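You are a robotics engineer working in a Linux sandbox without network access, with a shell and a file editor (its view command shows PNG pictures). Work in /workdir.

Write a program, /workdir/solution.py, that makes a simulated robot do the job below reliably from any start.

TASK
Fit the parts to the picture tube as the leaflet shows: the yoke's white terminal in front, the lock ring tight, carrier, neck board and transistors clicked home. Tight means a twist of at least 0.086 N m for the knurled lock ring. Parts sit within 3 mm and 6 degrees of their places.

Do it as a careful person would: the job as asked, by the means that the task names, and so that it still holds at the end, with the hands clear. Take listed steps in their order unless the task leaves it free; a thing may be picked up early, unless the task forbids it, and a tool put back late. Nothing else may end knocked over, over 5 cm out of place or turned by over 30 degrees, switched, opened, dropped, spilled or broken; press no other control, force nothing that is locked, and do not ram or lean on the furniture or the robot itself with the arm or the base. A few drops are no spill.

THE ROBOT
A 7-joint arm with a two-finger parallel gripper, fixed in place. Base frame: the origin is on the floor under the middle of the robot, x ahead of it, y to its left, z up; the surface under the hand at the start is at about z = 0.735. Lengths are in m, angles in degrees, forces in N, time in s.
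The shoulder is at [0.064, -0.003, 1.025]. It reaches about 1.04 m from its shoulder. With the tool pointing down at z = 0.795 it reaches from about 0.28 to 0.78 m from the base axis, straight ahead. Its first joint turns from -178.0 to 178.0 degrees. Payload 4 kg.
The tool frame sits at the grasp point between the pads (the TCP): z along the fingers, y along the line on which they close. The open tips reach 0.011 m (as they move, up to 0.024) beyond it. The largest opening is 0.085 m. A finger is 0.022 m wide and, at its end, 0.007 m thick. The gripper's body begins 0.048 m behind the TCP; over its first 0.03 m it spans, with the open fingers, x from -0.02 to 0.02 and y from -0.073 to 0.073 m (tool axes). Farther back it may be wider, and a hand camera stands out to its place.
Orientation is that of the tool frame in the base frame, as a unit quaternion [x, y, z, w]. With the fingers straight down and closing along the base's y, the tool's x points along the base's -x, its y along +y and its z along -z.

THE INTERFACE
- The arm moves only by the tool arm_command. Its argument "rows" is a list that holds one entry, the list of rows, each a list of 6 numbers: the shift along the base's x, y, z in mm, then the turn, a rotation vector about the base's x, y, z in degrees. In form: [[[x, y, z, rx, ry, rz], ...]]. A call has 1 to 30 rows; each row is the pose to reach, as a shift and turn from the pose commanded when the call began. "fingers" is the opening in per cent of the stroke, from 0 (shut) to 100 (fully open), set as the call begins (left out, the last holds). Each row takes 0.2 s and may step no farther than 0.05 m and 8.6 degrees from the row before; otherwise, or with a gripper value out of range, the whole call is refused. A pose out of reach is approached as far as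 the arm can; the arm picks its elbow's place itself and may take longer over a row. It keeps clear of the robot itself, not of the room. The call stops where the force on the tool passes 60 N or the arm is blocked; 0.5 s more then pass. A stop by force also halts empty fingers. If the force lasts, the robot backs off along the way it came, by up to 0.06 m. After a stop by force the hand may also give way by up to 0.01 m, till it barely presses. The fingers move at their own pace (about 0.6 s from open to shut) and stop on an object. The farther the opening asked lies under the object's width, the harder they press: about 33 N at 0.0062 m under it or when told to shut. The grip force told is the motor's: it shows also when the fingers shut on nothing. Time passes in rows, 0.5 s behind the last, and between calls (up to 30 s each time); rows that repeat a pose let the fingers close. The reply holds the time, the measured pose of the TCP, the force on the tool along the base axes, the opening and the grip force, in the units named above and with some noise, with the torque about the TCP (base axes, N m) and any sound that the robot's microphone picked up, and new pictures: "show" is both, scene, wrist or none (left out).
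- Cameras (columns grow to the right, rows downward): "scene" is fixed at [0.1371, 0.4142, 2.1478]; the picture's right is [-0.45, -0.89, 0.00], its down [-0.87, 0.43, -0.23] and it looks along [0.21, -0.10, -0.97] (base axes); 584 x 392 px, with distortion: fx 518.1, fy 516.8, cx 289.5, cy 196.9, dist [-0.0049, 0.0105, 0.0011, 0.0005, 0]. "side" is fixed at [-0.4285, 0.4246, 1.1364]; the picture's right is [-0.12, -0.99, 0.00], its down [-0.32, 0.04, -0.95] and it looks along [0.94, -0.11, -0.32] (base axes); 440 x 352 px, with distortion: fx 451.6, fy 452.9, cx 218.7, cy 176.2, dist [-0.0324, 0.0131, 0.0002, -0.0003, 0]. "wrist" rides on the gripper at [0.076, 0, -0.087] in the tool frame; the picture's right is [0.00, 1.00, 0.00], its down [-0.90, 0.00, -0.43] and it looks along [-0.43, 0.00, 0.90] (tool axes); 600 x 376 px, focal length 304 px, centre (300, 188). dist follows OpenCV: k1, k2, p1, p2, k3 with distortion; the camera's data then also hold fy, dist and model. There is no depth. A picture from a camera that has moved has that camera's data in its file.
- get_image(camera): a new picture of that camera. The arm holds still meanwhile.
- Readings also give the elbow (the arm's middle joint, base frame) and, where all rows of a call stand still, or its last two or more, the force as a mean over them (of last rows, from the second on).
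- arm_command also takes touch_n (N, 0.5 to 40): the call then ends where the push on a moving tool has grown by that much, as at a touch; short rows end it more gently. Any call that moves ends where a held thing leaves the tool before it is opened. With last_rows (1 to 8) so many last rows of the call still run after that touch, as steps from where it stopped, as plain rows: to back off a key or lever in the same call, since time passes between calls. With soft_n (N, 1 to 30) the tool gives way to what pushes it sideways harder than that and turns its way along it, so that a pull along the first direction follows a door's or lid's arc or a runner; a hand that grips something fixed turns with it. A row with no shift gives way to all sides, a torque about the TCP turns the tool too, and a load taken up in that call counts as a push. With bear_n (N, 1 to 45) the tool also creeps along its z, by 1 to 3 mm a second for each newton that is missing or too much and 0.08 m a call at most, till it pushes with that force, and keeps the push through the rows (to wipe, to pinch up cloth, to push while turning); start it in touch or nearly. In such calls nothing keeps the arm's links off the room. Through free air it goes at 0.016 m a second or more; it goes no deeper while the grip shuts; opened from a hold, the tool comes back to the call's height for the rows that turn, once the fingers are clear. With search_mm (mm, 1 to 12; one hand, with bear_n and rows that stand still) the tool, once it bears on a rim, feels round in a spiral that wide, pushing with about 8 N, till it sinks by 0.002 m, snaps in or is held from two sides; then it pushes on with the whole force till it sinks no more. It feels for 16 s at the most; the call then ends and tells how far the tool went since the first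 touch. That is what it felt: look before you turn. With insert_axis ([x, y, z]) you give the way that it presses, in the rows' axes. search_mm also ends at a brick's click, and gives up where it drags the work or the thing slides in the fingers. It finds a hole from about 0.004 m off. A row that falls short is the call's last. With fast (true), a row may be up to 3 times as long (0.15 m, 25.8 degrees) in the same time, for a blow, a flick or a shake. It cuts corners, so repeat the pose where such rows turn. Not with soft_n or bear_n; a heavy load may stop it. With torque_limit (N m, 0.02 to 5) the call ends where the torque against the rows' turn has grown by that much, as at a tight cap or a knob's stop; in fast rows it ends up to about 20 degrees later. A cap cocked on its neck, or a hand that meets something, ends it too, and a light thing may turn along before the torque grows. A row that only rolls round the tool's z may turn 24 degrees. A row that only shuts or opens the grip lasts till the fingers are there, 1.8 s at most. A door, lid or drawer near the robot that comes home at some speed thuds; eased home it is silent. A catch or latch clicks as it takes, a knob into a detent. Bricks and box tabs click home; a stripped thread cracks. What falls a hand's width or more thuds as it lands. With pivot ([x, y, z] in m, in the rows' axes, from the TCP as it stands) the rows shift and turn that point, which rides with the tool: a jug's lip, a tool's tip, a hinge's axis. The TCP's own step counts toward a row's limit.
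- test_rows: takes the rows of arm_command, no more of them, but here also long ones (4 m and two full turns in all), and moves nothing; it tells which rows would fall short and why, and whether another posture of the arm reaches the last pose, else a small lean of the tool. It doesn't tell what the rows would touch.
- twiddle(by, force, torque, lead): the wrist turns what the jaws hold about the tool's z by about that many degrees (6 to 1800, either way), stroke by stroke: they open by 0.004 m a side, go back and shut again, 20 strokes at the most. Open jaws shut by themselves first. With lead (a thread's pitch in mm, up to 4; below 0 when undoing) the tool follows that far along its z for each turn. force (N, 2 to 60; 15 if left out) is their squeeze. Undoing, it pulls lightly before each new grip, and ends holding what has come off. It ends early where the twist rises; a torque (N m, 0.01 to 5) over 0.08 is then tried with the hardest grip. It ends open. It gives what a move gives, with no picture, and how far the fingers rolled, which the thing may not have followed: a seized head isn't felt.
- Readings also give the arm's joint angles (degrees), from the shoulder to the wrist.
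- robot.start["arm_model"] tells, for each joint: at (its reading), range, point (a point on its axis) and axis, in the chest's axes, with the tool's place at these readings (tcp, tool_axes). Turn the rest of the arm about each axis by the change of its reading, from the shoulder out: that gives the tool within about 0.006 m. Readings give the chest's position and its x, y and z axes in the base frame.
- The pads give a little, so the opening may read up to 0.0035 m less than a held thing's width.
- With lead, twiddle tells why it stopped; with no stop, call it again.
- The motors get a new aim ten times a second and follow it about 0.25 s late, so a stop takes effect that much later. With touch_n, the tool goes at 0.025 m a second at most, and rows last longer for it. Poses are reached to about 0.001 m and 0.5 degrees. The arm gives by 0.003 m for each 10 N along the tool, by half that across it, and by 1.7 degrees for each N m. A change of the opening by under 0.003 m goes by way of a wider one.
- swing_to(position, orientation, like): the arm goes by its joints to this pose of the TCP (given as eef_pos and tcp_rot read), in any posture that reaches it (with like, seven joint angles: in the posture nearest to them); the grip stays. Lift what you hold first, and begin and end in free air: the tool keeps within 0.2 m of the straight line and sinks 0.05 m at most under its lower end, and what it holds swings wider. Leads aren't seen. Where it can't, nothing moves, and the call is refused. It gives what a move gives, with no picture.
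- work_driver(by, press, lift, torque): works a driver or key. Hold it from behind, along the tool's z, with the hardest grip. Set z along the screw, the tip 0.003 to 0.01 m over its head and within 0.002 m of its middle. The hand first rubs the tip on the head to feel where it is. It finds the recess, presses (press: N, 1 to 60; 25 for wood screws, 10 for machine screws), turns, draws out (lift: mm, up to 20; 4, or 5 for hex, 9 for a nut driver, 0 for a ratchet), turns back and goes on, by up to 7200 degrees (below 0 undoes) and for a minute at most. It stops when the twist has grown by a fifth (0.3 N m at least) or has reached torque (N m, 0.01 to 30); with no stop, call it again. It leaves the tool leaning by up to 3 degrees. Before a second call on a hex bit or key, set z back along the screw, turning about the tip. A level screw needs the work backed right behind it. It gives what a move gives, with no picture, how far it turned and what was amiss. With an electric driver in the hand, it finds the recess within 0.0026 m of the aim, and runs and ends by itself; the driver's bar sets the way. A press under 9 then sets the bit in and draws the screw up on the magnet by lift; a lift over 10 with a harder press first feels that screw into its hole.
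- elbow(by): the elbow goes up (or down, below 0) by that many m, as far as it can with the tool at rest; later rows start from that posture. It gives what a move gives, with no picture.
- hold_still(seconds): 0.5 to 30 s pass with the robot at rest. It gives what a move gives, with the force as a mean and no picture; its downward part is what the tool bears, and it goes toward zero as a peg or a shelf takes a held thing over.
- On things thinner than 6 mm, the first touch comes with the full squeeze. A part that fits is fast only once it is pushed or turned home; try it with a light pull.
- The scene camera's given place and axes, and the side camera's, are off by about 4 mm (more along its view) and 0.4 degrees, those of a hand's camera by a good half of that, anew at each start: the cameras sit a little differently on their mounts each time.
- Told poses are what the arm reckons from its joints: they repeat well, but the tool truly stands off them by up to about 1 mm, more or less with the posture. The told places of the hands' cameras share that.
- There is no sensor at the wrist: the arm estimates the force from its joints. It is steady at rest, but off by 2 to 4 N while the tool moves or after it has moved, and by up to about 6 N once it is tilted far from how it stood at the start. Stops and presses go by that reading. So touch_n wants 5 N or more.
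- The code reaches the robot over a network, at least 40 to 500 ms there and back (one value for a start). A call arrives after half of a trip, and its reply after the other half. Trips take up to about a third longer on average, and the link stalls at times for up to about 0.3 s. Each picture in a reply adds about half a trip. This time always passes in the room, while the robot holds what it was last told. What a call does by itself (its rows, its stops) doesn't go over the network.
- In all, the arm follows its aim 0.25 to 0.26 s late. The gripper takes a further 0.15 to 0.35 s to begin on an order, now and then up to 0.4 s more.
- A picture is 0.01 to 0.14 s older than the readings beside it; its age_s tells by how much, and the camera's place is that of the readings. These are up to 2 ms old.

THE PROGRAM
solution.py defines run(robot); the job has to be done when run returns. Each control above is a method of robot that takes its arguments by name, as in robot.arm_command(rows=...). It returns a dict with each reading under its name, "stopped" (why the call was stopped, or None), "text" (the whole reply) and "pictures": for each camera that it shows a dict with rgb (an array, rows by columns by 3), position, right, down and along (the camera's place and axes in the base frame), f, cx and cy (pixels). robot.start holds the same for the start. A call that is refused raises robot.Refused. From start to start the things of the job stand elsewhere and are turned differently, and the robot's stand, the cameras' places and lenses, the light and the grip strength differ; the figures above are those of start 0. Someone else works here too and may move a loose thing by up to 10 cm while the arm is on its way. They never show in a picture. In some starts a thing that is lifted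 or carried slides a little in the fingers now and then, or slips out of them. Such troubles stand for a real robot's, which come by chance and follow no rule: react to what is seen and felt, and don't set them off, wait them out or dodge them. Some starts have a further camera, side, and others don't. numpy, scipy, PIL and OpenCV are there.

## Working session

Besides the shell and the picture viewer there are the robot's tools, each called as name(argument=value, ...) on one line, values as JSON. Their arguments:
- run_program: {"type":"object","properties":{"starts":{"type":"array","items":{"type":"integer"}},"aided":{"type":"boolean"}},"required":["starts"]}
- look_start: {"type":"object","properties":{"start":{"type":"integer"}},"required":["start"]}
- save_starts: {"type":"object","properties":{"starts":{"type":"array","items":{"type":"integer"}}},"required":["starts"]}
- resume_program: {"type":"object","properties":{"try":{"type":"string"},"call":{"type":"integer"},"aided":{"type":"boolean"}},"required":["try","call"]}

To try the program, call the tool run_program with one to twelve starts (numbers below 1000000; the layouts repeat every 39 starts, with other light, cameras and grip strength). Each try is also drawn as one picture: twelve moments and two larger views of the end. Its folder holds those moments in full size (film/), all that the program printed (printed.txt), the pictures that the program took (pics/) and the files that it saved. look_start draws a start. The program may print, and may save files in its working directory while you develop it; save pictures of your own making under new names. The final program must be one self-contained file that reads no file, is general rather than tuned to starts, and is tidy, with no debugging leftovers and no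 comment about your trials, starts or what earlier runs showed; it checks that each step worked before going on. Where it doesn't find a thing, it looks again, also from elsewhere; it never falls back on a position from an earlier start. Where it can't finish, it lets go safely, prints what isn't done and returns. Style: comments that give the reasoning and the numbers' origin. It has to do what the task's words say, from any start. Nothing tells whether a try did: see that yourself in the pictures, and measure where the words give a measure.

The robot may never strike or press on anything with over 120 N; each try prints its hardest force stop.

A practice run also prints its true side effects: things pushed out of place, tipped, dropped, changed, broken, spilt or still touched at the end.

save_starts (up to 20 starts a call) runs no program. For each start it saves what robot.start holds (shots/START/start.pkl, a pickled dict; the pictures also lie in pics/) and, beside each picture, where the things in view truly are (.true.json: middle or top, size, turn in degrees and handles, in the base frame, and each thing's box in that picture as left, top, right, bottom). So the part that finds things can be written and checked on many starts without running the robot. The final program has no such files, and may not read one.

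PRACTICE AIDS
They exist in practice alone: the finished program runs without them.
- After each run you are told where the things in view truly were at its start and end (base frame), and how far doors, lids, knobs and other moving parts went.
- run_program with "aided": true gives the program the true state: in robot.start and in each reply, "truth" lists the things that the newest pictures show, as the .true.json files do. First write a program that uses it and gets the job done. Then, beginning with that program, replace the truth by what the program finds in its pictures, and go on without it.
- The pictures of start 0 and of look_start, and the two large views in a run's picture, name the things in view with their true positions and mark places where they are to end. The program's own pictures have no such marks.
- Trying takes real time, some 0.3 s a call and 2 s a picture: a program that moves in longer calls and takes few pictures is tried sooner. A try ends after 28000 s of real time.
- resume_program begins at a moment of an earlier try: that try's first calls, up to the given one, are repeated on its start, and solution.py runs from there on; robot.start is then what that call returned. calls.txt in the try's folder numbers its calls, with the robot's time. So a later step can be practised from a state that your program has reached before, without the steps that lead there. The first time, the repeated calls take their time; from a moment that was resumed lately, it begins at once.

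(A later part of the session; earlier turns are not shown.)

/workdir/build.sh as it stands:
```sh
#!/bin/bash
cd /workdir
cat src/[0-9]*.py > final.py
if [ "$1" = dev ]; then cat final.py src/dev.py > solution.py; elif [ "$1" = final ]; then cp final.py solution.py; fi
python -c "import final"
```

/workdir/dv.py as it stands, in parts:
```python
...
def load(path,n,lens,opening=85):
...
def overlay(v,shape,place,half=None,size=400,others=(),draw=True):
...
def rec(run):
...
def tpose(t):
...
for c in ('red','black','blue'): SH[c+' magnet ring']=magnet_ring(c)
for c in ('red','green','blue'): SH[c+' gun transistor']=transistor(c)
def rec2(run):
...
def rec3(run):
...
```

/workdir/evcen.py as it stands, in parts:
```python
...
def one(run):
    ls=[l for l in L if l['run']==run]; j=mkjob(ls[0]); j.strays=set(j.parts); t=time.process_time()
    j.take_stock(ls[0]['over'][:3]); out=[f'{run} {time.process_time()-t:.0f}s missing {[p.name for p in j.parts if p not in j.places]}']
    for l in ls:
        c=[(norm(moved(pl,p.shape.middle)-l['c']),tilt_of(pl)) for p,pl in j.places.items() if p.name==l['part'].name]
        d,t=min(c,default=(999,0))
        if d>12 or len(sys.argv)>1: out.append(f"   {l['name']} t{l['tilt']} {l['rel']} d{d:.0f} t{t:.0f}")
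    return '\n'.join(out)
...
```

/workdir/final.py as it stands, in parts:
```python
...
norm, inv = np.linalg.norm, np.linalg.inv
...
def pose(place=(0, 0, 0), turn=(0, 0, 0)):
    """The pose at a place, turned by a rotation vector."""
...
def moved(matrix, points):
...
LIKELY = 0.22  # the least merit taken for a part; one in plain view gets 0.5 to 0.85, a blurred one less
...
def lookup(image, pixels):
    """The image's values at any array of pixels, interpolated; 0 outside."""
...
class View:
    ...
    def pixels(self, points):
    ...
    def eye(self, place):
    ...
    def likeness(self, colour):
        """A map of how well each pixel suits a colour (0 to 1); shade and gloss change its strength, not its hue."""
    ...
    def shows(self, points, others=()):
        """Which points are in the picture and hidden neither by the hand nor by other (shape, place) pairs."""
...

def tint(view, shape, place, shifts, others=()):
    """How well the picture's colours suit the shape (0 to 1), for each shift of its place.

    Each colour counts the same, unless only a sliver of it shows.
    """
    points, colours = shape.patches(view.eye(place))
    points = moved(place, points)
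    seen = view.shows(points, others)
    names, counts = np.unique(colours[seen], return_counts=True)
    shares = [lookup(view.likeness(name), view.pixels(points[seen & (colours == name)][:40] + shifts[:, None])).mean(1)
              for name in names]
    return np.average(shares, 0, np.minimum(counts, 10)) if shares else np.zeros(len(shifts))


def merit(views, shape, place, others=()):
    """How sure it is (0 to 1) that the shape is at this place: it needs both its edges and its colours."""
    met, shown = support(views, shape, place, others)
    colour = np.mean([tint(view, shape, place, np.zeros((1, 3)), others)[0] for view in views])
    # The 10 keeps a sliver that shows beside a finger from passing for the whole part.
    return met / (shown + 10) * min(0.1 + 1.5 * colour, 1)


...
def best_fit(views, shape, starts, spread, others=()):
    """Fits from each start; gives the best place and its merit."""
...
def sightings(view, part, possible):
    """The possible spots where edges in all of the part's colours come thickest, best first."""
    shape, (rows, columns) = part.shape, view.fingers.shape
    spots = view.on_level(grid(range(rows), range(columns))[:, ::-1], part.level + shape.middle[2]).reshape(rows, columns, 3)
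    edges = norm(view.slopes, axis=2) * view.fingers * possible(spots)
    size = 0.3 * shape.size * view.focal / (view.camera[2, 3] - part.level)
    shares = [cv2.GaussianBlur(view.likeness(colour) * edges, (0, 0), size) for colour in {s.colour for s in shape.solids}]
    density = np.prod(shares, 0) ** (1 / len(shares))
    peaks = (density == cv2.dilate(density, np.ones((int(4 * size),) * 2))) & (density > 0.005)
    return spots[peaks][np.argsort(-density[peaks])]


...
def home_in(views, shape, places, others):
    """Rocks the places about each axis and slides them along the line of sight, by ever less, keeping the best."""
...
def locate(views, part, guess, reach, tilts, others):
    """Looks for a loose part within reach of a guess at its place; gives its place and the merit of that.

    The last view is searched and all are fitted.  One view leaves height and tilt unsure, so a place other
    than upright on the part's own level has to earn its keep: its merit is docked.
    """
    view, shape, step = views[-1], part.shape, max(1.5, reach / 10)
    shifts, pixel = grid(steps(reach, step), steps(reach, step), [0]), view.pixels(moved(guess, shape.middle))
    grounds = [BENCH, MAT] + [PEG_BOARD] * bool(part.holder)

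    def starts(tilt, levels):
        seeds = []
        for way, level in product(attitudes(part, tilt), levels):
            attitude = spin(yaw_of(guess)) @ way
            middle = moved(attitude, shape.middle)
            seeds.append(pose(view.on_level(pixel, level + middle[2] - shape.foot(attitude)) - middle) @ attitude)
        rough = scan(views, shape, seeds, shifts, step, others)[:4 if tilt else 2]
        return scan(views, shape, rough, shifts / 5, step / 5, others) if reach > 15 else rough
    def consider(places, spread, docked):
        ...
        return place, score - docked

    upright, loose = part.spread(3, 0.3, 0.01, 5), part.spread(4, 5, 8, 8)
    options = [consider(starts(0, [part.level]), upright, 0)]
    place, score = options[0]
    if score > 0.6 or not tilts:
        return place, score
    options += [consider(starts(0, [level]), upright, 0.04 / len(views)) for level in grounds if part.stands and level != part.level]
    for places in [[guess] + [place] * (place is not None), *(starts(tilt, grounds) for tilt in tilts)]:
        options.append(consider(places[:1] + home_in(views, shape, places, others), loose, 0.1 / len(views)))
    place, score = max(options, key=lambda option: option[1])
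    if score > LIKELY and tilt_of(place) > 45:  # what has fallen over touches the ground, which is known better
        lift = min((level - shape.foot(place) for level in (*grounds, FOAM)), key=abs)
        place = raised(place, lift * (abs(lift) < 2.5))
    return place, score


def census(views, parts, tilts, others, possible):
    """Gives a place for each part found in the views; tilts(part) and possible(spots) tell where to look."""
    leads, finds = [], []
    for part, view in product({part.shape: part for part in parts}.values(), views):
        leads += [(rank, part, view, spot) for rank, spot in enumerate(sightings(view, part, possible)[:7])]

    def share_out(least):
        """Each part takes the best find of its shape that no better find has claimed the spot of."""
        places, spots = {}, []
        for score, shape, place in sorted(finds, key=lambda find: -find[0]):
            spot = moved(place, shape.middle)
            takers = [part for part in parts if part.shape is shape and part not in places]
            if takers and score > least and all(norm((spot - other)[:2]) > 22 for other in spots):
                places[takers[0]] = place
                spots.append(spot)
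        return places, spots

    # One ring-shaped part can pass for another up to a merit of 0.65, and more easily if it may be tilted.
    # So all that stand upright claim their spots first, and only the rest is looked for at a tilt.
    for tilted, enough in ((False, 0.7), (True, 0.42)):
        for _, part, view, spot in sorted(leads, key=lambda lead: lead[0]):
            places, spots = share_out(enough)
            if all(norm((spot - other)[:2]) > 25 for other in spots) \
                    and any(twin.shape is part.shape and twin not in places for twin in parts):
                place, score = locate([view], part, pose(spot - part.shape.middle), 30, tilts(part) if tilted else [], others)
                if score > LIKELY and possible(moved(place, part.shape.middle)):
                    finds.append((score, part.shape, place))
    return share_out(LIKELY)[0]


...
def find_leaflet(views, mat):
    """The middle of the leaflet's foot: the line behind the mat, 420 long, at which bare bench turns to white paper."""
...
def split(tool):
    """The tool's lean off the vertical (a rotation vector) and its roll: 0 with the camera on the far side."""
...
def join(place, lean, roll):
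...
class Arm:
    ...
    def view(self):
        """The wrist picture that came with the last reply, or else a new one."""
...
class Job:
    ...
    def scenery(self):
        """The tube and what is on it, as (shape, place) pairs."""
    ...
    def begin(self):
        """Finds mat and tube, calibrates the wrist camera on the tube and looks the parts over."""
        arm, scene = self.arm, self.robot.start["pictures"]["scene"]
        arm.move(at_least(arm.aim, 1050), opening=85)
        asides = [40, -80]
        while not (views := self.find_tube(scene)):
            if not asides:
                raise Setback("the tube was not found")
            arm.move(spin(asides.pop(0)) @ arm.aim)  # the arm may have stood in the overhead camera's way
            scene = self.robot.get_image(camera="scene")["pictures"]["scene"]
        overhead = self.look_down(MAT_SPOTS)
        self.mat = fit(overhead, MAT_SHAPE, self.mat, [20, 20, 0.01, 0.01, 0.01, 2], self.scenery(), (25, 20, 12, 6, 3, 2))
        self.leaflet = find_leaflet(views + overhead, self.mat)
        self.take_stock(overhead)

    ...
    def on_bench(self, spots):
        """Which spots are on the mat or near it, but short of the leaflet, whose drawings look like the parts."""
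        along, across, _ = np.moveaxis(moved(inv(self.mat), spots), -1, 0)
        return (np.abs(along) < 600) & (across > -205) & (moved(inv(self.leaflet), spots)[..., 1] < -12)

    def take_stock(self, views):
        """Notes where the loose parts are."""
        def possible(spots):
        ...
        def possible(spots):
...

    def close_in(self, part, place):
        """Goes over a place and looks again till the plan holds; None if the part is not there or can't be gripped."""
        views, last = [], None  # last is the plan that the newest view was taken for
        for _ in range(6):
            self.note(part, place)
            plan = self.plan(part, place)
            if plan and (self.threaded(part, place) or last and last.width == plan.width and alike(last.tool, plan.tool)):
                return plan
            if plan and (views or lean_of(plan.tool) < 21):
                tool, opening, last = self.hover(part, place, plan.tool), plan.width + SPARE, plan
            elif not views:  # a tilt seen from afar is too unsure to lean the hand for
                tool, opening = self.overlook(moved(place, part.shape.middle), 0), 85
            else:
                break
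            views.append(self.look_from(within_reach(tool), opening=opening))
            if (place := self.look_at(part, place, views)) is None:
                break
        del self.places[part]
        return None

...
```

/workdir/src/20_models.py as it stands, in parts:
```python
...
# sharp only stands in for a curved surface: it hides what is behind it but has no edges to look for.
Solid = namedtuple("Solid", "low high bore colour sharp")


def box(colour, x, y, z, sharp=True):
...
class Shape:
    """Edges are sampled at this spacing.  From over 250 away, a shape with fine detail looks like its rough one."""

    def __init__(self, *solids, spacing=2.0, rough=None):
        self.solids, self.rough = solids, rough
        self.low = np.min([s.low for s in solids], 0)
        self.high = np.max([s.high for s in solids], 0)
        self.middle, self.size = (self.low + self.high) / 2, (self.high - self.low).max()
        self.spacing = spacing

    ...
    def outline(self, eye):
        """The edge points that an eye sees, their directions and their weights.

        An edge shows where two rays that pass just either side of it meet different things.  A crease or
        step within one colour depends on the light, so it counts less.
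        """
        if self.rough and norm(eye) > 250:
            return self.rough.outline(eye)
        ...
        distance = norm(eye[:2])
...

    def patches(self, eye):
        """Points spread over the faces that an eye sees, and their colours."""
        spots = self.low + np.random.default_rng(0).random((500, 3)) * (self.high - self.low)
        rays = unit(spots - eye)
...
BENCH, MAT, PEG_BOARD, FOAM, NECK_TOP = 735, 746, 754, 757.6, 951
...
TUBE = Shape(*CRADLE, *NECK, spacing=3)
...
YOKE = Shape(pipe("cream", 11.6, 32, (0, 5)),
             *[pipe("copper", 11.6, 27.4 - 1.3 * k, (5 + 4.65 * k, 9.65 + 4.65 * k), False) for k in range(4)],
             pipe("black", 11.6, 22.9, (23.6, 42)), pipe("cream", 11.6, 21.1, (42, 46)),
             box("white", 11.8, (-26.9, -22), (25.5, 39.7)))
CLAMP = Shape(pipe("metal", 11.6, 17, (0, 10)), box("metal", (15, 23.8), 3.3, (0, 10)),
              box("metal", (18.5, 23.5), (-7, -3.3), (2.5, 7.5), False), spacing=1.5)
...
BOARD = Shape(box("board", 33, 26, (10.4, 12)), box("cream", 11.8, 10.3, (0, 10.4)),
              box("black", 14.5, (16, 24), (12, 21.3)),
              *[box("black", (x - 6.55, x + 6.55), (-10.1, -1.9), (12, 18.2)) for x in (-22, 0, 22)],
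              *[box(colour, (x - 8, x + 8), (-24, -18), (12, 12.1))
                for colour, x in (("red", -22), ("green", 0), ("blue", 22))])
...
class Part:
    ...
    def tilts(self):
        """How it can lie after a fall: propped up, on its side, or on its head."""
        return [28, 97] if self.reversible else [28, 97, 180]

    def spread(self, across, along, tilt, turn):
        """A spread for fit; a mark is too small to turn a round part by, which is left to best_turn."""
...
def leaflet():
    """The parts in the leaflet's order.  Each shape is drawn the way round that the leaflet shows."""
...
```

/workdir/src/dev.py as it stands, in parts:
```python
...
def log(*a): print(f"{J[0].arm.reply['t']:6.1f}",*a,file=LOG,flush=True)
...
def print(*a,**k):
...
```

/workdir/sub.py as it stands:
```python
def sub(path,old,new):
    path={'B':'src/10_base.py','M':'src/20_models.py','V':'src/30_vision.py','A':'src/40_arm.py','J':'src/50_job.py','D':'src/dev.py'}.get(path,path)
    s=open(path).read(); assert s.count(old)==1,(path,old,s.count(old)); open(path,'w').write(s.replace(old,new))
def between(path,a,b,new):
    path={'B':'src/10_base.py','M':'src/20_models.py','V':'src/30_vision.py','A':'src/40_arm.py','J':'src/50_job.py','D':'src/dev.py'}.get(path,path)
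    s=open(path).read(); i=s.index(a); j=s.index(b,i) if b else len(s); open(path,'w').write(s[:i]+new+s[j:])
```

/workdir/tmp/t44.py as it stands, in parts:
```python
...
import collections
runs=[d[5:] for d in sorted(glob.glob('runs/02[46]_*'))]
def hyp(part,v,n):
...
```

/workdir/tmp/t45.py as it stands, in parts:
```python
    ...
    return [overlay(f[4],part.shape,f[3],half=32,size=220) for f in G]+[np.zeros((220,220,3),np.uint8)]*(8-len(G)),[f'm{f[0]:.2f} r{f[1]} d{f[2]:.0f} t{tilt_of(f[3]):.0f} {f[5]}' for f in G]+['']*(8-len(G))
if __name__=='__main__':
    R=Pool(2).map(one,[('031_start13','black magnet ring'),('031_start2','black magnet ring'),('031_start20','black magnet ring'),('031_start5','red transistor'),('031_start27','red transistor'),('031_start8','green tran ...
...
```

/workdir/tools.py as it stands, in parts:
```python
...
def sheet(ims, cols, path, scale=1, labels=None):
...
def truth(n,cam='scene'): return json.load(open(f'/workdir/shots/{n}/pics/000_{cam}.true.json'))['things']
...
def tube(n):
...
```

View /workdir/tmp/o.png

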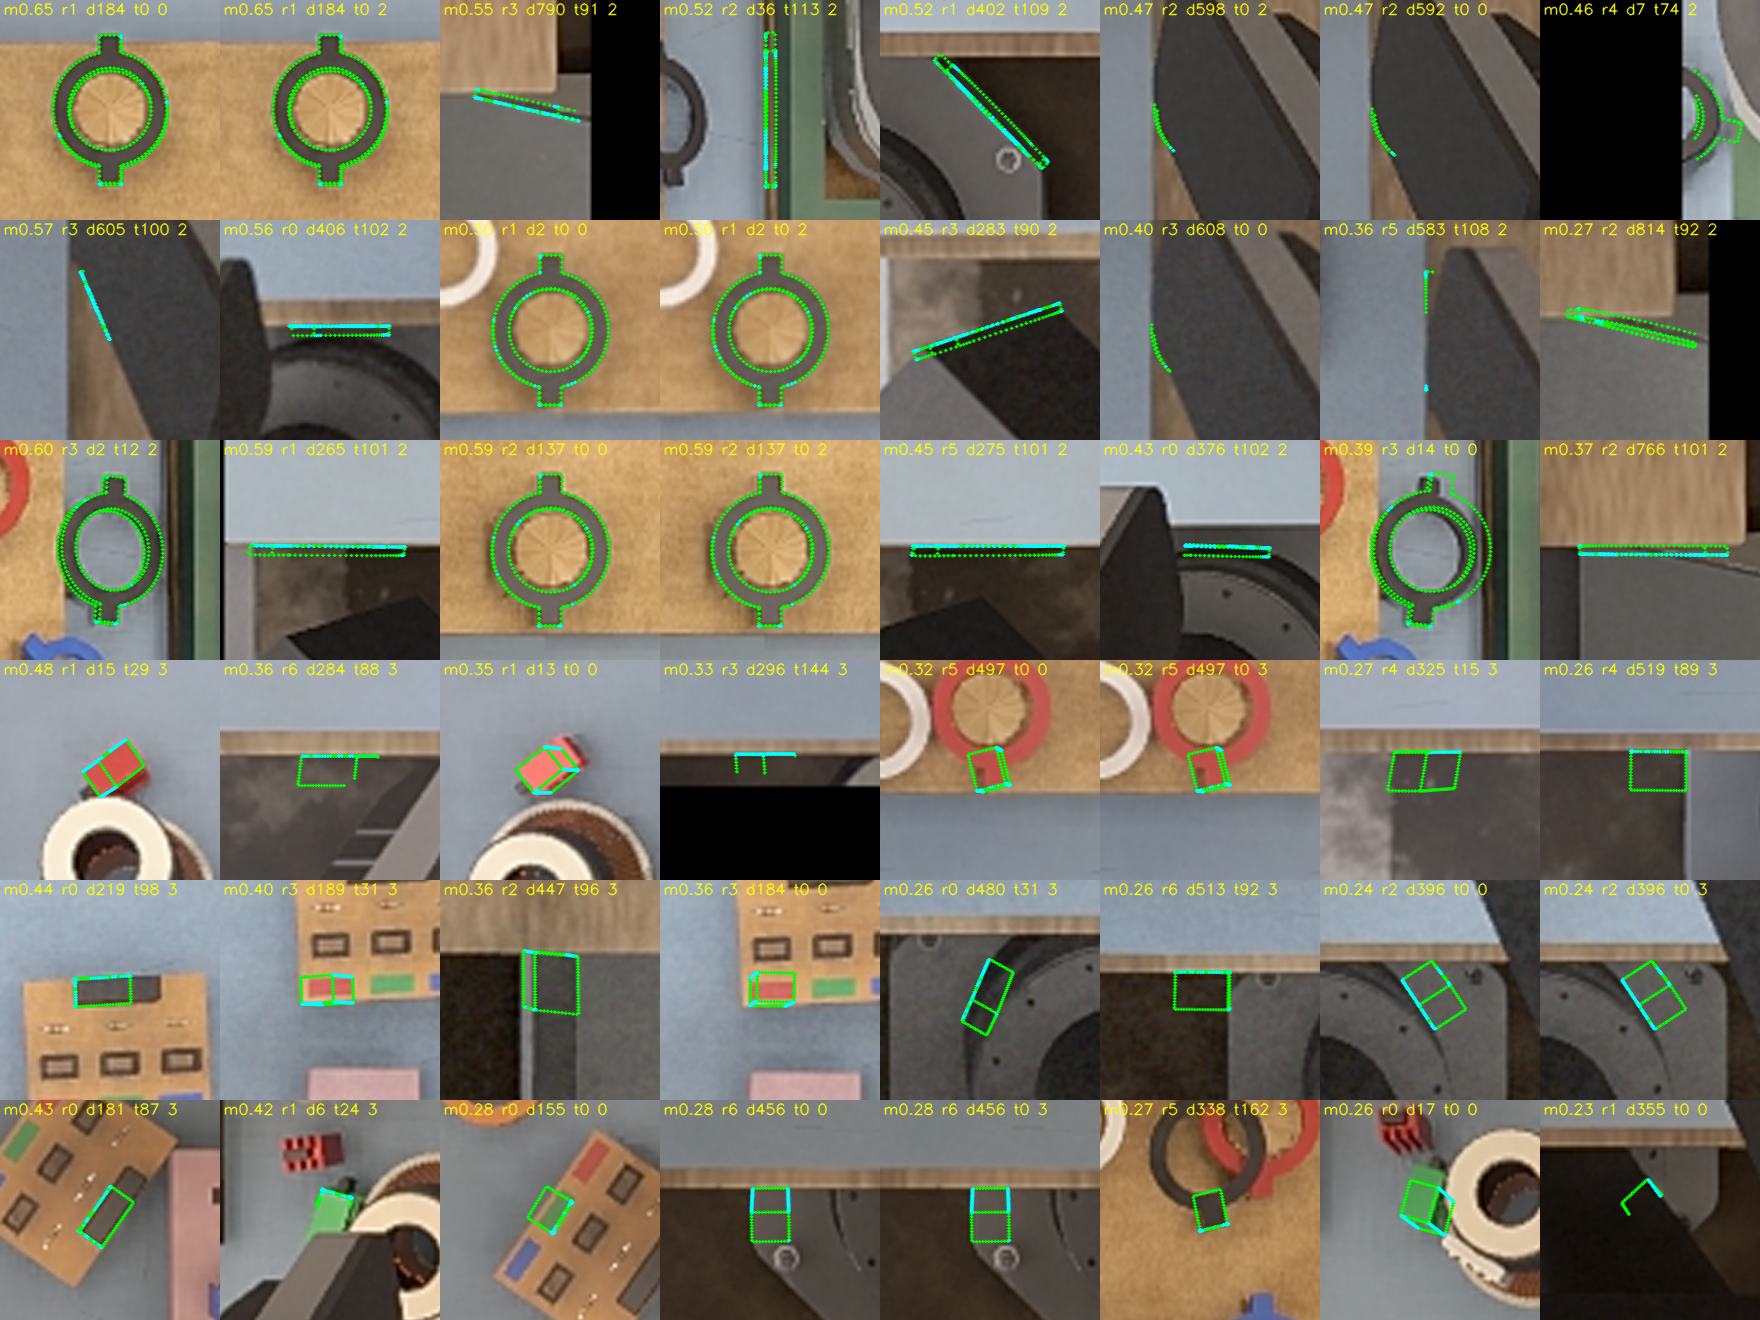

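```bash
cd /workdir; cat > tmp/t46.py <<'E'
from dv import *
from multiprocessing import Pool
import collections
runs=[d[5:] for d in sorted(glob.glob('runs/02[46]_*')+glob.glob('runs/018_*'))]
def shares(view,shape,place,others):
    points, colours = shape.patches(view.eye(place)); points = moved(place, points); seen = view.shows(points, others)
    names, counts = np.unique(colours[seen], return_counts=True)
    return {n:(lookup(view.likeness(n), view.pixels(points[seen & (colours == n)][:40])).mean(),min(c,10)) for n,c in zip(names,counts)}
def one(run):
    try: V=rec3(run)
    except Exception as e: return []
    out=[]
    for v in V:
        p=v.part
        if v.tag=='find_tube' and v.tube is not None and v is not V[0]: out.append(('tube',shares(v,TUBE,V[5].tube,()))); continue
        if p.shape not in (YOKE,BOARD) and not p.name.endswith('transistor'): continue
        if v.tag=='inspect': pl=v.tube@pose(p.seat)
        elif v.tag=='line_up': pl=v.tool@v.held
        elif v.tag=='close_in': pl=v.place
        else: continue
        pl,s=best_fit([v],p.shape,[pl],p.spread(2,1,1,3),v.scenery)
        if s>0.35: out.append((p.name.split()[-1]+' '+v.tag,shares(v,p.shape,pl,v.scenery)))
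    return out
if __name__=='__main__':
    R=collections.defaultdict(list)
    for k,s in sum(Pool(2).map(one,runs,1),[]): R[k].append(s)
    for k,S in sorted(R.items()):
        ar=[np.average([a for a,_ in s.values()],weights=[w for _,w in s.values()]) for s in S]
        ge=[np.exp(np.average([np.log(a+0.02) for a,_ in s.values()],weights=[w for _,w in s.values()])) for s in S]
        cs={c:np.percentile([s[c][0] for s in S if c in s],[0,50]).round(2).tolist()+[int(np.median([s[c][1] for s in S if c in s]))] for c in set().union(*S)}
        print(k.ljust(20),len(S),'arith',np.percentile(ar,[0,5,50]),'geo',np.percentile(ge,[0,5,50]),{str(a):b for a,b in cs.items()})
E
time python tmp/t46.py
```

```text
board close_in       16 arith [0.76 0.76 0.79] geo [0.74 0.76 0.8 ] {'black': [0.37, 0.54, 10], 'blue': [0.71, 0.86, 10], 'board': [0.9, 0.94, 10], 'green': [0.6, 0.73, 10], 'red': [0.9, 0.93, 9]}
board inspect        21 arith [0.68 0.78 0.82] geo [0.68 0.79 0.83] {'black': [0.55, 0.68, 10], 'blue': [0.38, 0.8, 10], 'board': [0.8, 0.95, 10], 'green': [0.67, 0.75, 10], 'red': [0.88, 0.97, 6]}
board line_up        31 arith [0.68 0.73 0.8 ] geo [0.69 0.74 0.8 ] {'black': [0.37, 0.56, 10], 'blue': [0.63, 0.92, 10], 'board': [0.8, 0.97, 10], 'green': [0.5, 0.73, 10], 'red': [0.68, 0.96, 8]}
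transistor close_in  40 arith [0.62 0.64 0.73] geo [0.53 0.57 0.68] {'black': [0.0, 0.01, 1], 'blue': [0.71, 0.8, 10], 'red': [0.89, 0.93, 10], 'green': [0.62, 0.68, 10]}
transistor inspect   51 arith [0.65 0.67 0.78] geo [0.67 0.69 0.8 ] {'red': [0.65, 0.8, 10], 'blue': [0.71, 0.81, 10], 'green': [0.65, 0.73, 10]}
transistor line_up   37 arith [0.47 0.49 0.63] geo [0.25 0.27 0.39] {'black': [0.0, 0.0, 3], 'blue': [0.87, 0.91, 10], 'red': [0.6, 0.7, 10], 'green': [0.71, 0.72, 10]}
tube                 56 arith [0.58 0.62 0.75] geo [0.54 0.62 0.77] {'black': [0.18, 0.69, 6], 'cradle': [0.6, 0.77, 10], 'glass': [0.7, 0.75, 10]}
yoke close_in        14 arith [0.68 0.7  0.74] geo [0.7  0.71 0.76] {'black': [0.59, 0.68, 10], 'white': [0.87, 0.96, 1], 'cream': [0.75, 0.79, 10], 'copper': [0.63, 0.73, 10]}
yoke inspect         24 arith [0.84 0.84 0.87] geo [0.85 0.85 0.89] {'black': [0.59, 0.69, 10], 'white': [0.92, 0.95, 10], 'cream': [0.86, 0.88, 10], 'copper': [0.94, 0.95, 10]}
yoke line_up         26 arith [0.73 0.75 0.79] geo [0.74 0.76 0.8 ] {'black': [0.6, 0.69, 10], 'cream': [0.76, 0.81, 10], 'copper': [0.81, 0.86, 10]}
real	0m20.295s
user	0m35.633s
sys	0m3.253s
```

```bash
cd /workdir; cat > tmp/e.py <<'E'
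from sub import *
between('V','def tint(','def merit(','''def tint(view, shape, place, shifts, others=()):
    """How well the picture suits each of the shape's colours (0 to 1), for each shift of its place."""
    points, colours = shape.patches(view.eye(place))
    points = moved(place, points)
    seen = view.shows(points, others)
    names, counts = np.unique(colours[seen], return_counts=True)
    # A colour of which only a sliver shows is blurred into its neighbours, so it is left out.
    shares = [lookup(view.likeness(name), view.pixels(points[seen & (colours == name)][:40] + shifts[:, None])).mean(1)
              for name, count in zip(names, counts) if count >= min(8, counts.max())]
    return np.exp(np.log(np.add(shares, 0.01)).mean(0)) if shares else np.zeros(len(shifts))


''')
sub('M','''        return [28, 97] if self.reversible else [28, 97, 180]''','''        return [28] + [97] * int(self.shape.high[2] > 5) + [180] * (not self.reversible)''')
sub('M','''propped up, on its side, or on its head."""''','''propped up, on its side unless it is too thin for that, or on its head."""''')
sub('V','''        options.append(consider(places[:1] + home_in(views, shape, places, others), loose, 0.1 / len(views)))''','''        if norm(view.eye(guess)) < FAR:
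            places = places[:1] + home_in(views, shape, places, others)
        options.append(consider(places, loose, 0.1 / len(views)))''')
sub('V','''    grounds = [BENCH, MAT] + [PEG_BOARD] * bool(part.holder)
''','''    grounds, near = [BENCH, MAT] + [PEG_BOARD] * bool(part.holder), norm(view.eye(guess)) < FAR
''')
sub('V','if norm(view.eye(guess)) < FAR:','if near:')
sub('V','starts(tilt, grounds) for tilt','starts(tilt, grounds if near else [MAT]) for tilt')
sub('M','norm(eye) > 250','norm(eye) > FAR')
sub('M','''From over 250 away, a shape''','''From afar, a shape''')
sub('M','''Solid = namedtuple("Solid", "low high bore colour sharp")
''','''Solid = namedtuple("Solid", "low high bore colour sharp")
FAR = 250  # from here on a pixel of the wrist camera covers about a millimetre
''')
sub('V','''                if score > LIKELY and possible(moved(place, part.shape.middle)):
''','''                middle = moved(place, [part.shape.middle])
                if score > LIKELY and possible(middle).all() and view.shows(middle).all():
''')
sub('J','(across > -205)','(across > -190)')
E
python tmp/e.py; ./build.sh; sed -i 's/j.strays=set(j.parts); t=/j.strays={p for p in j.parts if any(l["part"].name==p.name for l in ls)}; t=/' evcen.py; time python evcen.py; for d in 15 29; do python - <<E
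from dv import *
T=tools.truth($d); tb=tpose(T[0]); print([moved(inv(tb),tpose(t)[:3,3]) for t in T if 'clamp' in t['name']])
E
done
```

```text
[array([490.98,  47.32, 735.  ])]
[array([467.62,  60.6 , 735.  ])]multiprocessing.pool.RemoteTraceback: 
"""
Traceback (most recent call last):
  File "/workdir/evcen.py", line 11, in one
    j.take_stock(ls[0]['over'][:3]); out=[f'{run} {time.process_time()-t:.0f}s missing {[p.name for p in j.parts if p not in j.places]}']
    ~~~~~~~~~~~~^^^^^^^^^^^^^^^^^^^
  File "/workdir/final.py", line 1175, in take_stock
    for part, place in census(views, self.parts[len(self.fitted):], self.tilts, self.scenery(), possible).items():
                       ~~~~~~^^^^^^^^^^^^^^^^^^^^^^^^^^^^^^^^^^^^^^^^^^^^^^^^^^^^^^^^^^^^^^^^^^^^^^^^^^^^
  File "/workdir/final.py", line 740, in census
    middle = moved(place, [part.shape.middle])
  File "/workdir/final.py", line 65, in moved
    return np.asarray(points, float) @ matrix[:3, :3].T + matrix[:3, 3]
                                       ~~~~~~^^^^^^^^
TypeError: 'NoneType' object is not subscriptable
"""

The above exception was the direct cause of the following exception:

Traceback (most recent call last):
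  File "/workdir/evcen.py", line 18, in <module>
    print('\n'.join(Pool(2).map(one,sorted({l['run'] for l in L}),1)))
                    ~~~~~~~~~~~^^^^^^^^^^^^^^^^^^^^^^^^^^^^^^^^^^^^^
TypeError: 'NoneType' object is not subscriptable

real	0m41.744s
user	1m13.918s
sys	0m1.609s
```

```bash
cd /workdir; cat > tmp/e.py <<'E'
from sub import *
sub('V','''                middle = moved(place, [part.shape.middle])
                if score > LIKELY and possible(middle).all() and view.shows(middle).all():
''','''                if score > LIKELY and (possible(middle := moved(place, [part.shape.middle])) & view.shows(middle)).all():
''')
E
python tmp/e.py; ./build.sh; time python evcen.py
```

```text
031_start0 117s missing ['red magnet ring']
   red magnet ring t21 [-335.7  -51.1  763. ] d187 t0
   knurled lock ring t165 [157.6   7.7 767. ] d18 t0
   neck board t0 [161.5  23.3 757. ] d139 t167
   red gun transistor t90 [206.5  -2.1 752. ] d15 t0
031_start11 161s missing ['white spacer']
   white spacer ring t90 [-351.4  -37.5  774. ] d135 t0
031_start13 52s missing ['clamp', 'blue transistor']
   red gun transistor t90 [289.2 -37.5 752. ] d17 t0
   green gun transistor t90 [294.9 -72.8 752. ] d14 t0
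031_start2 60s missing ['black magnet ring', 'green transistor', 'blue transistor']
   black magnet ring t39 [-140.7   34.6  760. ] d136 t0
   red gun transistor t90 [179.6 -25.5 753. ] d13 t0
   green gun transistor t90 [202.9 -21.9 752. ] d999 t0
031_start20 32s missing ['clamp', 'red magnet ring', 'green transistor']
   red gun transistor t90 [274.4 -14.1 752. ] d14 t0
031_start27 67s missing ['yoke', 'white spacer']
   white spacer ring t26 [-244.    38.9  764. ] d85 t0
   blue magnet ring t0 [-420.   99.  747.] d22 t0
   red gun transistor t90 [170.4 -26.2 753. ] d15 t7
031_start5 101s missing ['clamp']
   neck board t173 [352.8  10.6 755. ] d274 t172
   red gun transistor t90 [183.8 -12.7 753. ] d13 t0
   green gun transistor t90 [516.9 139.3 742. ] d24 t20
031_start8 36s missing ['clamp']
   green gun transistor t90 [145. -69. 753.] d17 t0
real	5m28.759s
user	10m24.424s
sys	0m2.090s
```

```bash
cd /workdir; grep -H "stock" runs/031_*/log.txt | cut -c1-100; grep -A6 "== clamp" runs/031_start5/log.txt runs/031_start8/log.txt | cut -c1-160; cat > evcen0.py <<'E'
from dv import *
import sys
from multiprocessing import Pool
runs={}
for d in sorted(glob.glob('runs/01[3-9]_*')+glob.glob('runs/02[46]_*')+glob.glob('runs/03*')):
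    runs[int(d.split('start')[1])]=d[5:]
def one(run):
    try: V=rec3(run)
    except Exception as e: return f'{run} skip'
    truth,mat,tube=pickle.load(open(f'runs/{run}/rec.pkl','rb'))[:3]
    over=[v for v in V[:9] if v.tag=='look_down'][:3]
    if len(over)<3 or not truth: return f'{run} skip {[v.tag for v in V[:9]]}'
    j=Job.__new__(Job); j.parts=leaflet(); j.tube,j.mat=over[0].tube,mat; j.leaflet=find_leaflet(V[:8],mat)
    j.places={}; j.homes={}; j.strays=set(); j.fitted=[]; t=time.process_time()
    j.take_stock(over); bad=[]
    for p,pl in j.places.items():
        T=[t for t in truth if all(w in t['name'] for w in p.name.split()) and (p.name!='yoke' or 'clamp' not in t['name'])]
        if T:
            d=min(norm(moved(pl,p.shape.middle)-moved(V[0].fix,np.array(t['centre'])*1000)) for t in T)
            if d>6: bad.append((p.name,round(d)))
    miss=[p.name for p in j.parts if p not in j.places]
    return f'{run} {time.process_time()-t:.0f}s'+(f' MISSING {miss} BAD {bad}\n' if miss or bad else '')
if __name__=='__main__':
    print('; '.join(Pool(2).map(one,[r for k,r in runs.items() if len(sys.argv)<2 or str(k) in sys.argv[1:]],1)))
E
time python evcen0.py
```

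```text
runs/031_start0/log.txt:  39.9 stock: missing [] 14s
runs/031_start11/log.txt:  40.6 stock: missing [] 14s
runs/031_start13/log.txt:  39.6 stock: missing [] 18s
runs/031_start2/log.txt:  45.4 stock: missing [] 15s
runs/031_start20/log.txt:  43.2 stock: missing ['clamp'] 16s
runs/031_start27/log.txt:  43.5 stock: missing [] 15s
runs/031_start5/log.txt:  40.4 stock: missing ['clamp'] 18s
runs/031_start8/log.txt:  50.7 stock: missing ['clamp'] 17s
runs/031_start5/log.txt: 182.0 == clamp
runs/031_start5/log.txt- 182.0 == black magnet ring
runs/031_start5/log.txt- 182.0   plan c1 w42 lean 0 roll -30 inpart [ 0.   0.  19.1] y90.0 t0.0 0.0s
runs/031_start5/log.txt- 187.6   locate#14 1 10 [-309.6   35.6  764.2] y-0.2 t0.0 0.69 [0.69, 0.69] ERR[0.1 1.6 0.2] y-0.2 truetilt 0
runs/031_start5/log.txt- 187.6     turn 1 0 lead 15.6
runs/031_start5/log.txt- 187.6   plan c0 w42 lean 0 roll -30 inpart [ 0.   0.  19.1] y90.0 t0.0 0.0s
runs/031_start5/log.txt- 199.5   fetched w 42.1 J [ 73  66  -4  40   4  74 -31]
--
runs/031_start8/log.txt: 199.8 == clamp
runs/031_start8/log.txt- 199.8 == black magnet ring
runs/031_start8/log.txt- 199.8   plan c1 w42 lean 0 roll -27 inpart [-0.   0.  19.1] y-90.0 t0.0 0.0s
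runs/031_start8/log.txt- 205.3   locate#14 1 10 [-310.    35.3  764.1] y-180.0 t0.0 0.68 [0.66, 0.68] ERR[-0.   0.3  0.1] y0.0 truetilt 0
runs/031_start8/log.txt- 205.3     turn 1 0 lead 14.8
runs/031_start8/log.txt- 205.3   plan c0 w42 lean 0 roll -26 inpart [ 0.  -0.  19.1] y-90.0 t0.0 0.0s
runs/031_start8/log.txt- 218.3   fetched w 41.9 J [ 22  46  -7  85   6  49 -32]
017_start10 skip ['begin', 'begin', 'begin', 'begin', 'begin', 'survey', 'survey', 'survey', 'look_at']; 031_start11 19s MISSING [] BAD [('red transistor', 59)]
; 031_start13 22s MISSING ['clamp'] BAD []
; 013_start19 skip; 013_start23 skip; 031_start27 20s MISSING [] BAD [('red transistor', 62)]
; 013_start29 skip; 016_start32 skip ['begin', 'begin', 'begin', 'begin', 'begin', 'survey', 'survey', 'survey', 'approach']; 013_start36 skip; 013_start4 skip; 031_start5 22s MISSING ['clamp'] BAD []
; 016_start15 skip ['begin', 'begin', 'begin', 'begin', 'begin', 'survey', 'survey', 'survey', 'approach']; 031_start0 18s; 017_start25 skip ['begin', 'begin', 'begin', 'begin', 'begin', 'survey', 'survey', 'survey', 'look_at']; 024_start43 30s MISSING [] BAD [('clamp', 7), ('red transistor', 70)]
; 026_start45 23s MISSING ['blue transistor'] BAD [('red transistor', 679)]
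; 018_start55 skip ['begin', 'begin', 'begin', 'begin', 'begin', 'survey', 'survey', 'survey', 'look_at']; 024_start58 24s MISSING [] BAD [('clamp', 11)]
; 024_start62 26s MISSING ['red transistor'] BAD []
; 024_start67 19s; 019_start69 20s; 018_start72 skip ['begin', 'begin', 'begin', 'begin', 'begin', 'survey', 'survey', 'survey', 'look_at']; 018_start73 skip ['begin', 'begin', 'begin', 'begin', 'begin', 'survey', 'survey', 'survey', 'look_at']; 024_start74 15s MISSING [] BAD [('red transistor', 60)]
; 024_start75 20s MISSING ['blue transistor'] BAD [('red transistor', 61)]
; 018_start77 skip ['begin', 'begin', 'begin', 'begin', 'begin', 'survey', 'survey', 'survey', 'look_at']; 026_start49 25s MISSING [] BAD [('clamp', 9), ('red transistor', 60)]
; 026_start84 20s MISSING [] BAD [('clamp', 10)]
; 026_start88 21s; 026_start90 22s MISSING ['red transistor'] BAD []
; 026_start95 23s MISSING ['clamp'] BAD []
; 030_start100 27s; 030_start101 22s MISSING ['red transistor', 'blue transistor'] BAD []
; 030_start104 25s; 030_start107 26s MISSING [] BAD [('clamp', 12)]
; 030_start109 22s MISSING ['red transistor', 'blue transistor'] BAD []
; 030_start114 20s MISSING ['red transistor', 'blue transistor'] BAD []
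; 031_start2 19s MISSING [] BAD [('red transistor', 61)]
; 031_start20 18s MISSING ['clamp'] BAD []
; 031_start8 19s MISSING ['clamp'] BAD []

real	5m12.652s
user	9m59.886s
sys	0m5.785s
```

```bash
cd /workdir; cat > tmp/e.py <<'E'
from sub import *
sub('M','''        spots = self.low + np.random''','''        if self.rough and norm(eye) > FAR:
            return self.rough.patches(eye)
        spots = self.low + np.random''')
sub('V','''    shares = [cv2.GaussianBlur(view.likeness(colour) * edges, (0, 0), size) for colour in {s.colour for s in shape.solids}]
''','''    shares = [cv2.GaussianBlur(view.likeness(colour) * edges, (0, 0), size) for colour in set(shape.patches(np.array([0, -99, 380]))[1])]
''')
E
python tmp/e.py; ./build.sh; cat > tmp/t47.py <<'E'
from dv import *
ims=[];lab=[]
for run in ('031_start5','031_start8','031_start20','031_start13','026_start95'):
    V=rec3(run); truth,mat,tube=pickle.load(open(f'runs/{run}/rec.pkl','rb'))[:3]
    over=[v for v in V[:9] if v.tag=='look_down'][:3]
    j=Job.__new__(Job); j.parts=leaflet(); j.tube,j.mat=over[0].tube,mat; j.leaflet=find_leaflet(V[:8],mat); j.fitted=[]
    part=j.parts[1]; c=moved(V[0].fix,np.array([t for t in truth if 'clamp' in t['name']][0]['centre'])*1000)
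    poss=lambda spots: j.on_bench(spots) & (np.abs(moved(inv(j.tube), spots)[..., :2]) > (108, 90)).any(-1)
    print(run,moved(inv(j.tube),c),'leaflet',moved(inv(mat),j.leaflet[:3,3]),poss(c))
    for k,v in enumerate(over):
        S=sightings(v,part,poss); d=norm(S-c,axis=1)
        if v.shows(c[None])[0]:
            pl,s=locate([v],part,pose(c-part.shape.middle),30,[],j.scenery())
            print('  view',k,'rank',d.argmin(),'d',d.min().round(),'of',len(S),'merit',round(s,2)); ims.append(overlay(v,CLAMP,pl,half=40,size=300,draw=False)); lab.append(f'{run[4:]} {k}')
sheet(ims,5,'tmp/o.png',labels=lab)
E
python tmp/t47.py
```

```text
031_start5 [176.07  54.45 751.  ] leaflet [119.71 241.63 735.  ] True
  view 1 rank 8 d 4.0 of 21 merit 0.62
  view 2 rank 10 d 2.0 of 28 merit 0.58
031_start8 [171.  75. 751.] leaflet [ 39.51 250.26 735.  ] True
  view 2 rank 13 d 4.0 of 30 merit 0.37
031_start20 [156.98  72.12 751.  ] leaflet [ 29.89 252.61 735.  ] True
  view 2 rank 20 d 0.0 of 24 merit 0.32
031_start13 [144.25  96.17 751.  ] leaflet [ 59.77 243.23 735.  ] True
  view 2 rank 9 d 6.0 of 29 merit 0.6
026_start95 [167.04  89.02 751.  ] leaflet [ 39.95 254.09 735.  ] True
  view 2 rank 3 d 60.0 of 22 merit 0.23
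```

View /workdir/tmp/o.png

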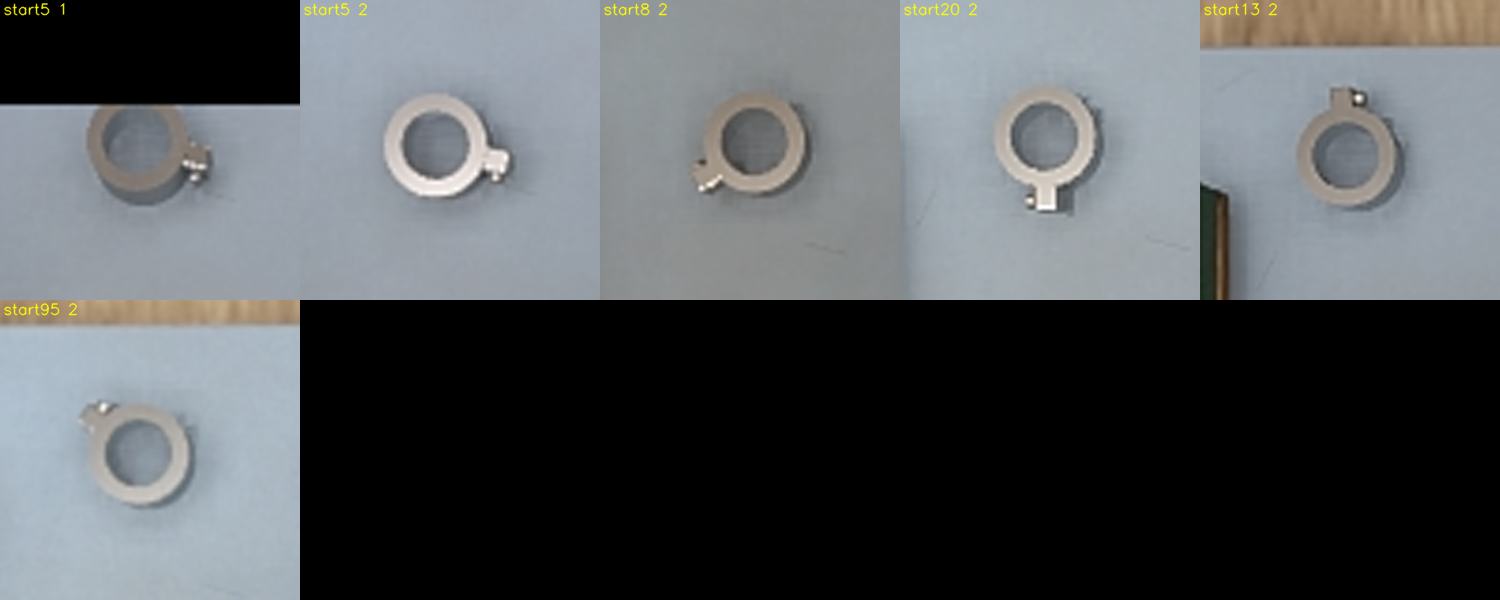

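```bash
cd /workdir; grep -A14 "== clamp" runs/026_start95/log.txt | cut -c1-150; cat > tmp/t48.py <<'E'
from dv import *
ims=[]
for run in ('031_start8','031_start20','026_start95'):
    V=rec3(run); v=[v for v in V[:9] if v.tag=='look_down'][2]
    g=lambda m:np.repeat((np.clip(m,0,1)*255).astype(np.uint8)[...,None],3,2)
    ims+=[v.rgb,g(v.likeness('metal')),g(norm(v.slopes,axis=2)*v.fingers)]
sheet(ims,3,'tmp/o.png')
E
python tmp/t48.py
```

```text
  98.9 == clamp
 113.0 stock: missing [] 24s
 113.0   plan c145 w34 lean 60 roll 149 inpart [15.7 -7.  22.7] y156.0 t60.0 0.8s
 143.1   locate#15 1 10 [ -97.6 -260.1  765.1] y121.6 t96.4 0.13 [0.1, 0.13, 0.12, 0.17, 0.23, 0.23] ERR[-267.5 -346.9   19.1] y-21.4 truetilt 0
 143.1   locate#15 1 50 [ -94.2 -272.8  763. ] y-80.2 t89.8 0.3 [0.09, 0.15, 0.23, 0.26, 0.36, 0.4] ERR[-264.1 -359.6   17. ] y136.8 truetilt 0
 150.7   locate#16 2 6 [ -93.9 -273.   763. ] y-86.2 t89.1 0.13 [0.05, 0.05, 0.18, 0.06, 0.1] ERR[-263.9 -359.8   17. ] y130.8 truetilt 0
 162.3   plan None 0.6s
 173.6   locate#20 1 10 None 0 [0.0, 0.0, 0.0, 0.0, 0.0] 
 173.6   locate#20 1 50 None 0 [0.0, 0.0, 0.0, 0.0, 0.0] 
 173.6   plan c121 w40.8 lean 61 roll 17 inpart [ 3.4 11.8 25.3] y90.0 t45.0 0.8s
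 200.2   locate#21 1 10 [168.3 120.7 746. ] y0.0 t0.0 0.02 [0.02, 0.02, 0.02, 0.04, 0.06] ERR[-1.6 33.9  0. ] y-143.0 truetilt 0
 200.2   locate#21 1 50 [168.2  86.7 746.2] y142.0 t0.0 0.62 [0.49, 0.62] ERR[-1.7 -0.2  0.2] y-1.0 truetilt 0
 200.2     turn 1 0 lead 7.8
 200.2   plan c12 w34 lean 10 roll 70 inpart [-4.1 -0.  26.4] y0.0 t10.0 0.1s
 207.4   locate#22 1 10 [168.6  86.9 746. ] y143.0 t0.0 0.53 [0.27, 0.54, 0.54, 0.44, 0.5, 0.13] ERR[-1.3  0.1 -0. ] y0.0 truetilt 0
```

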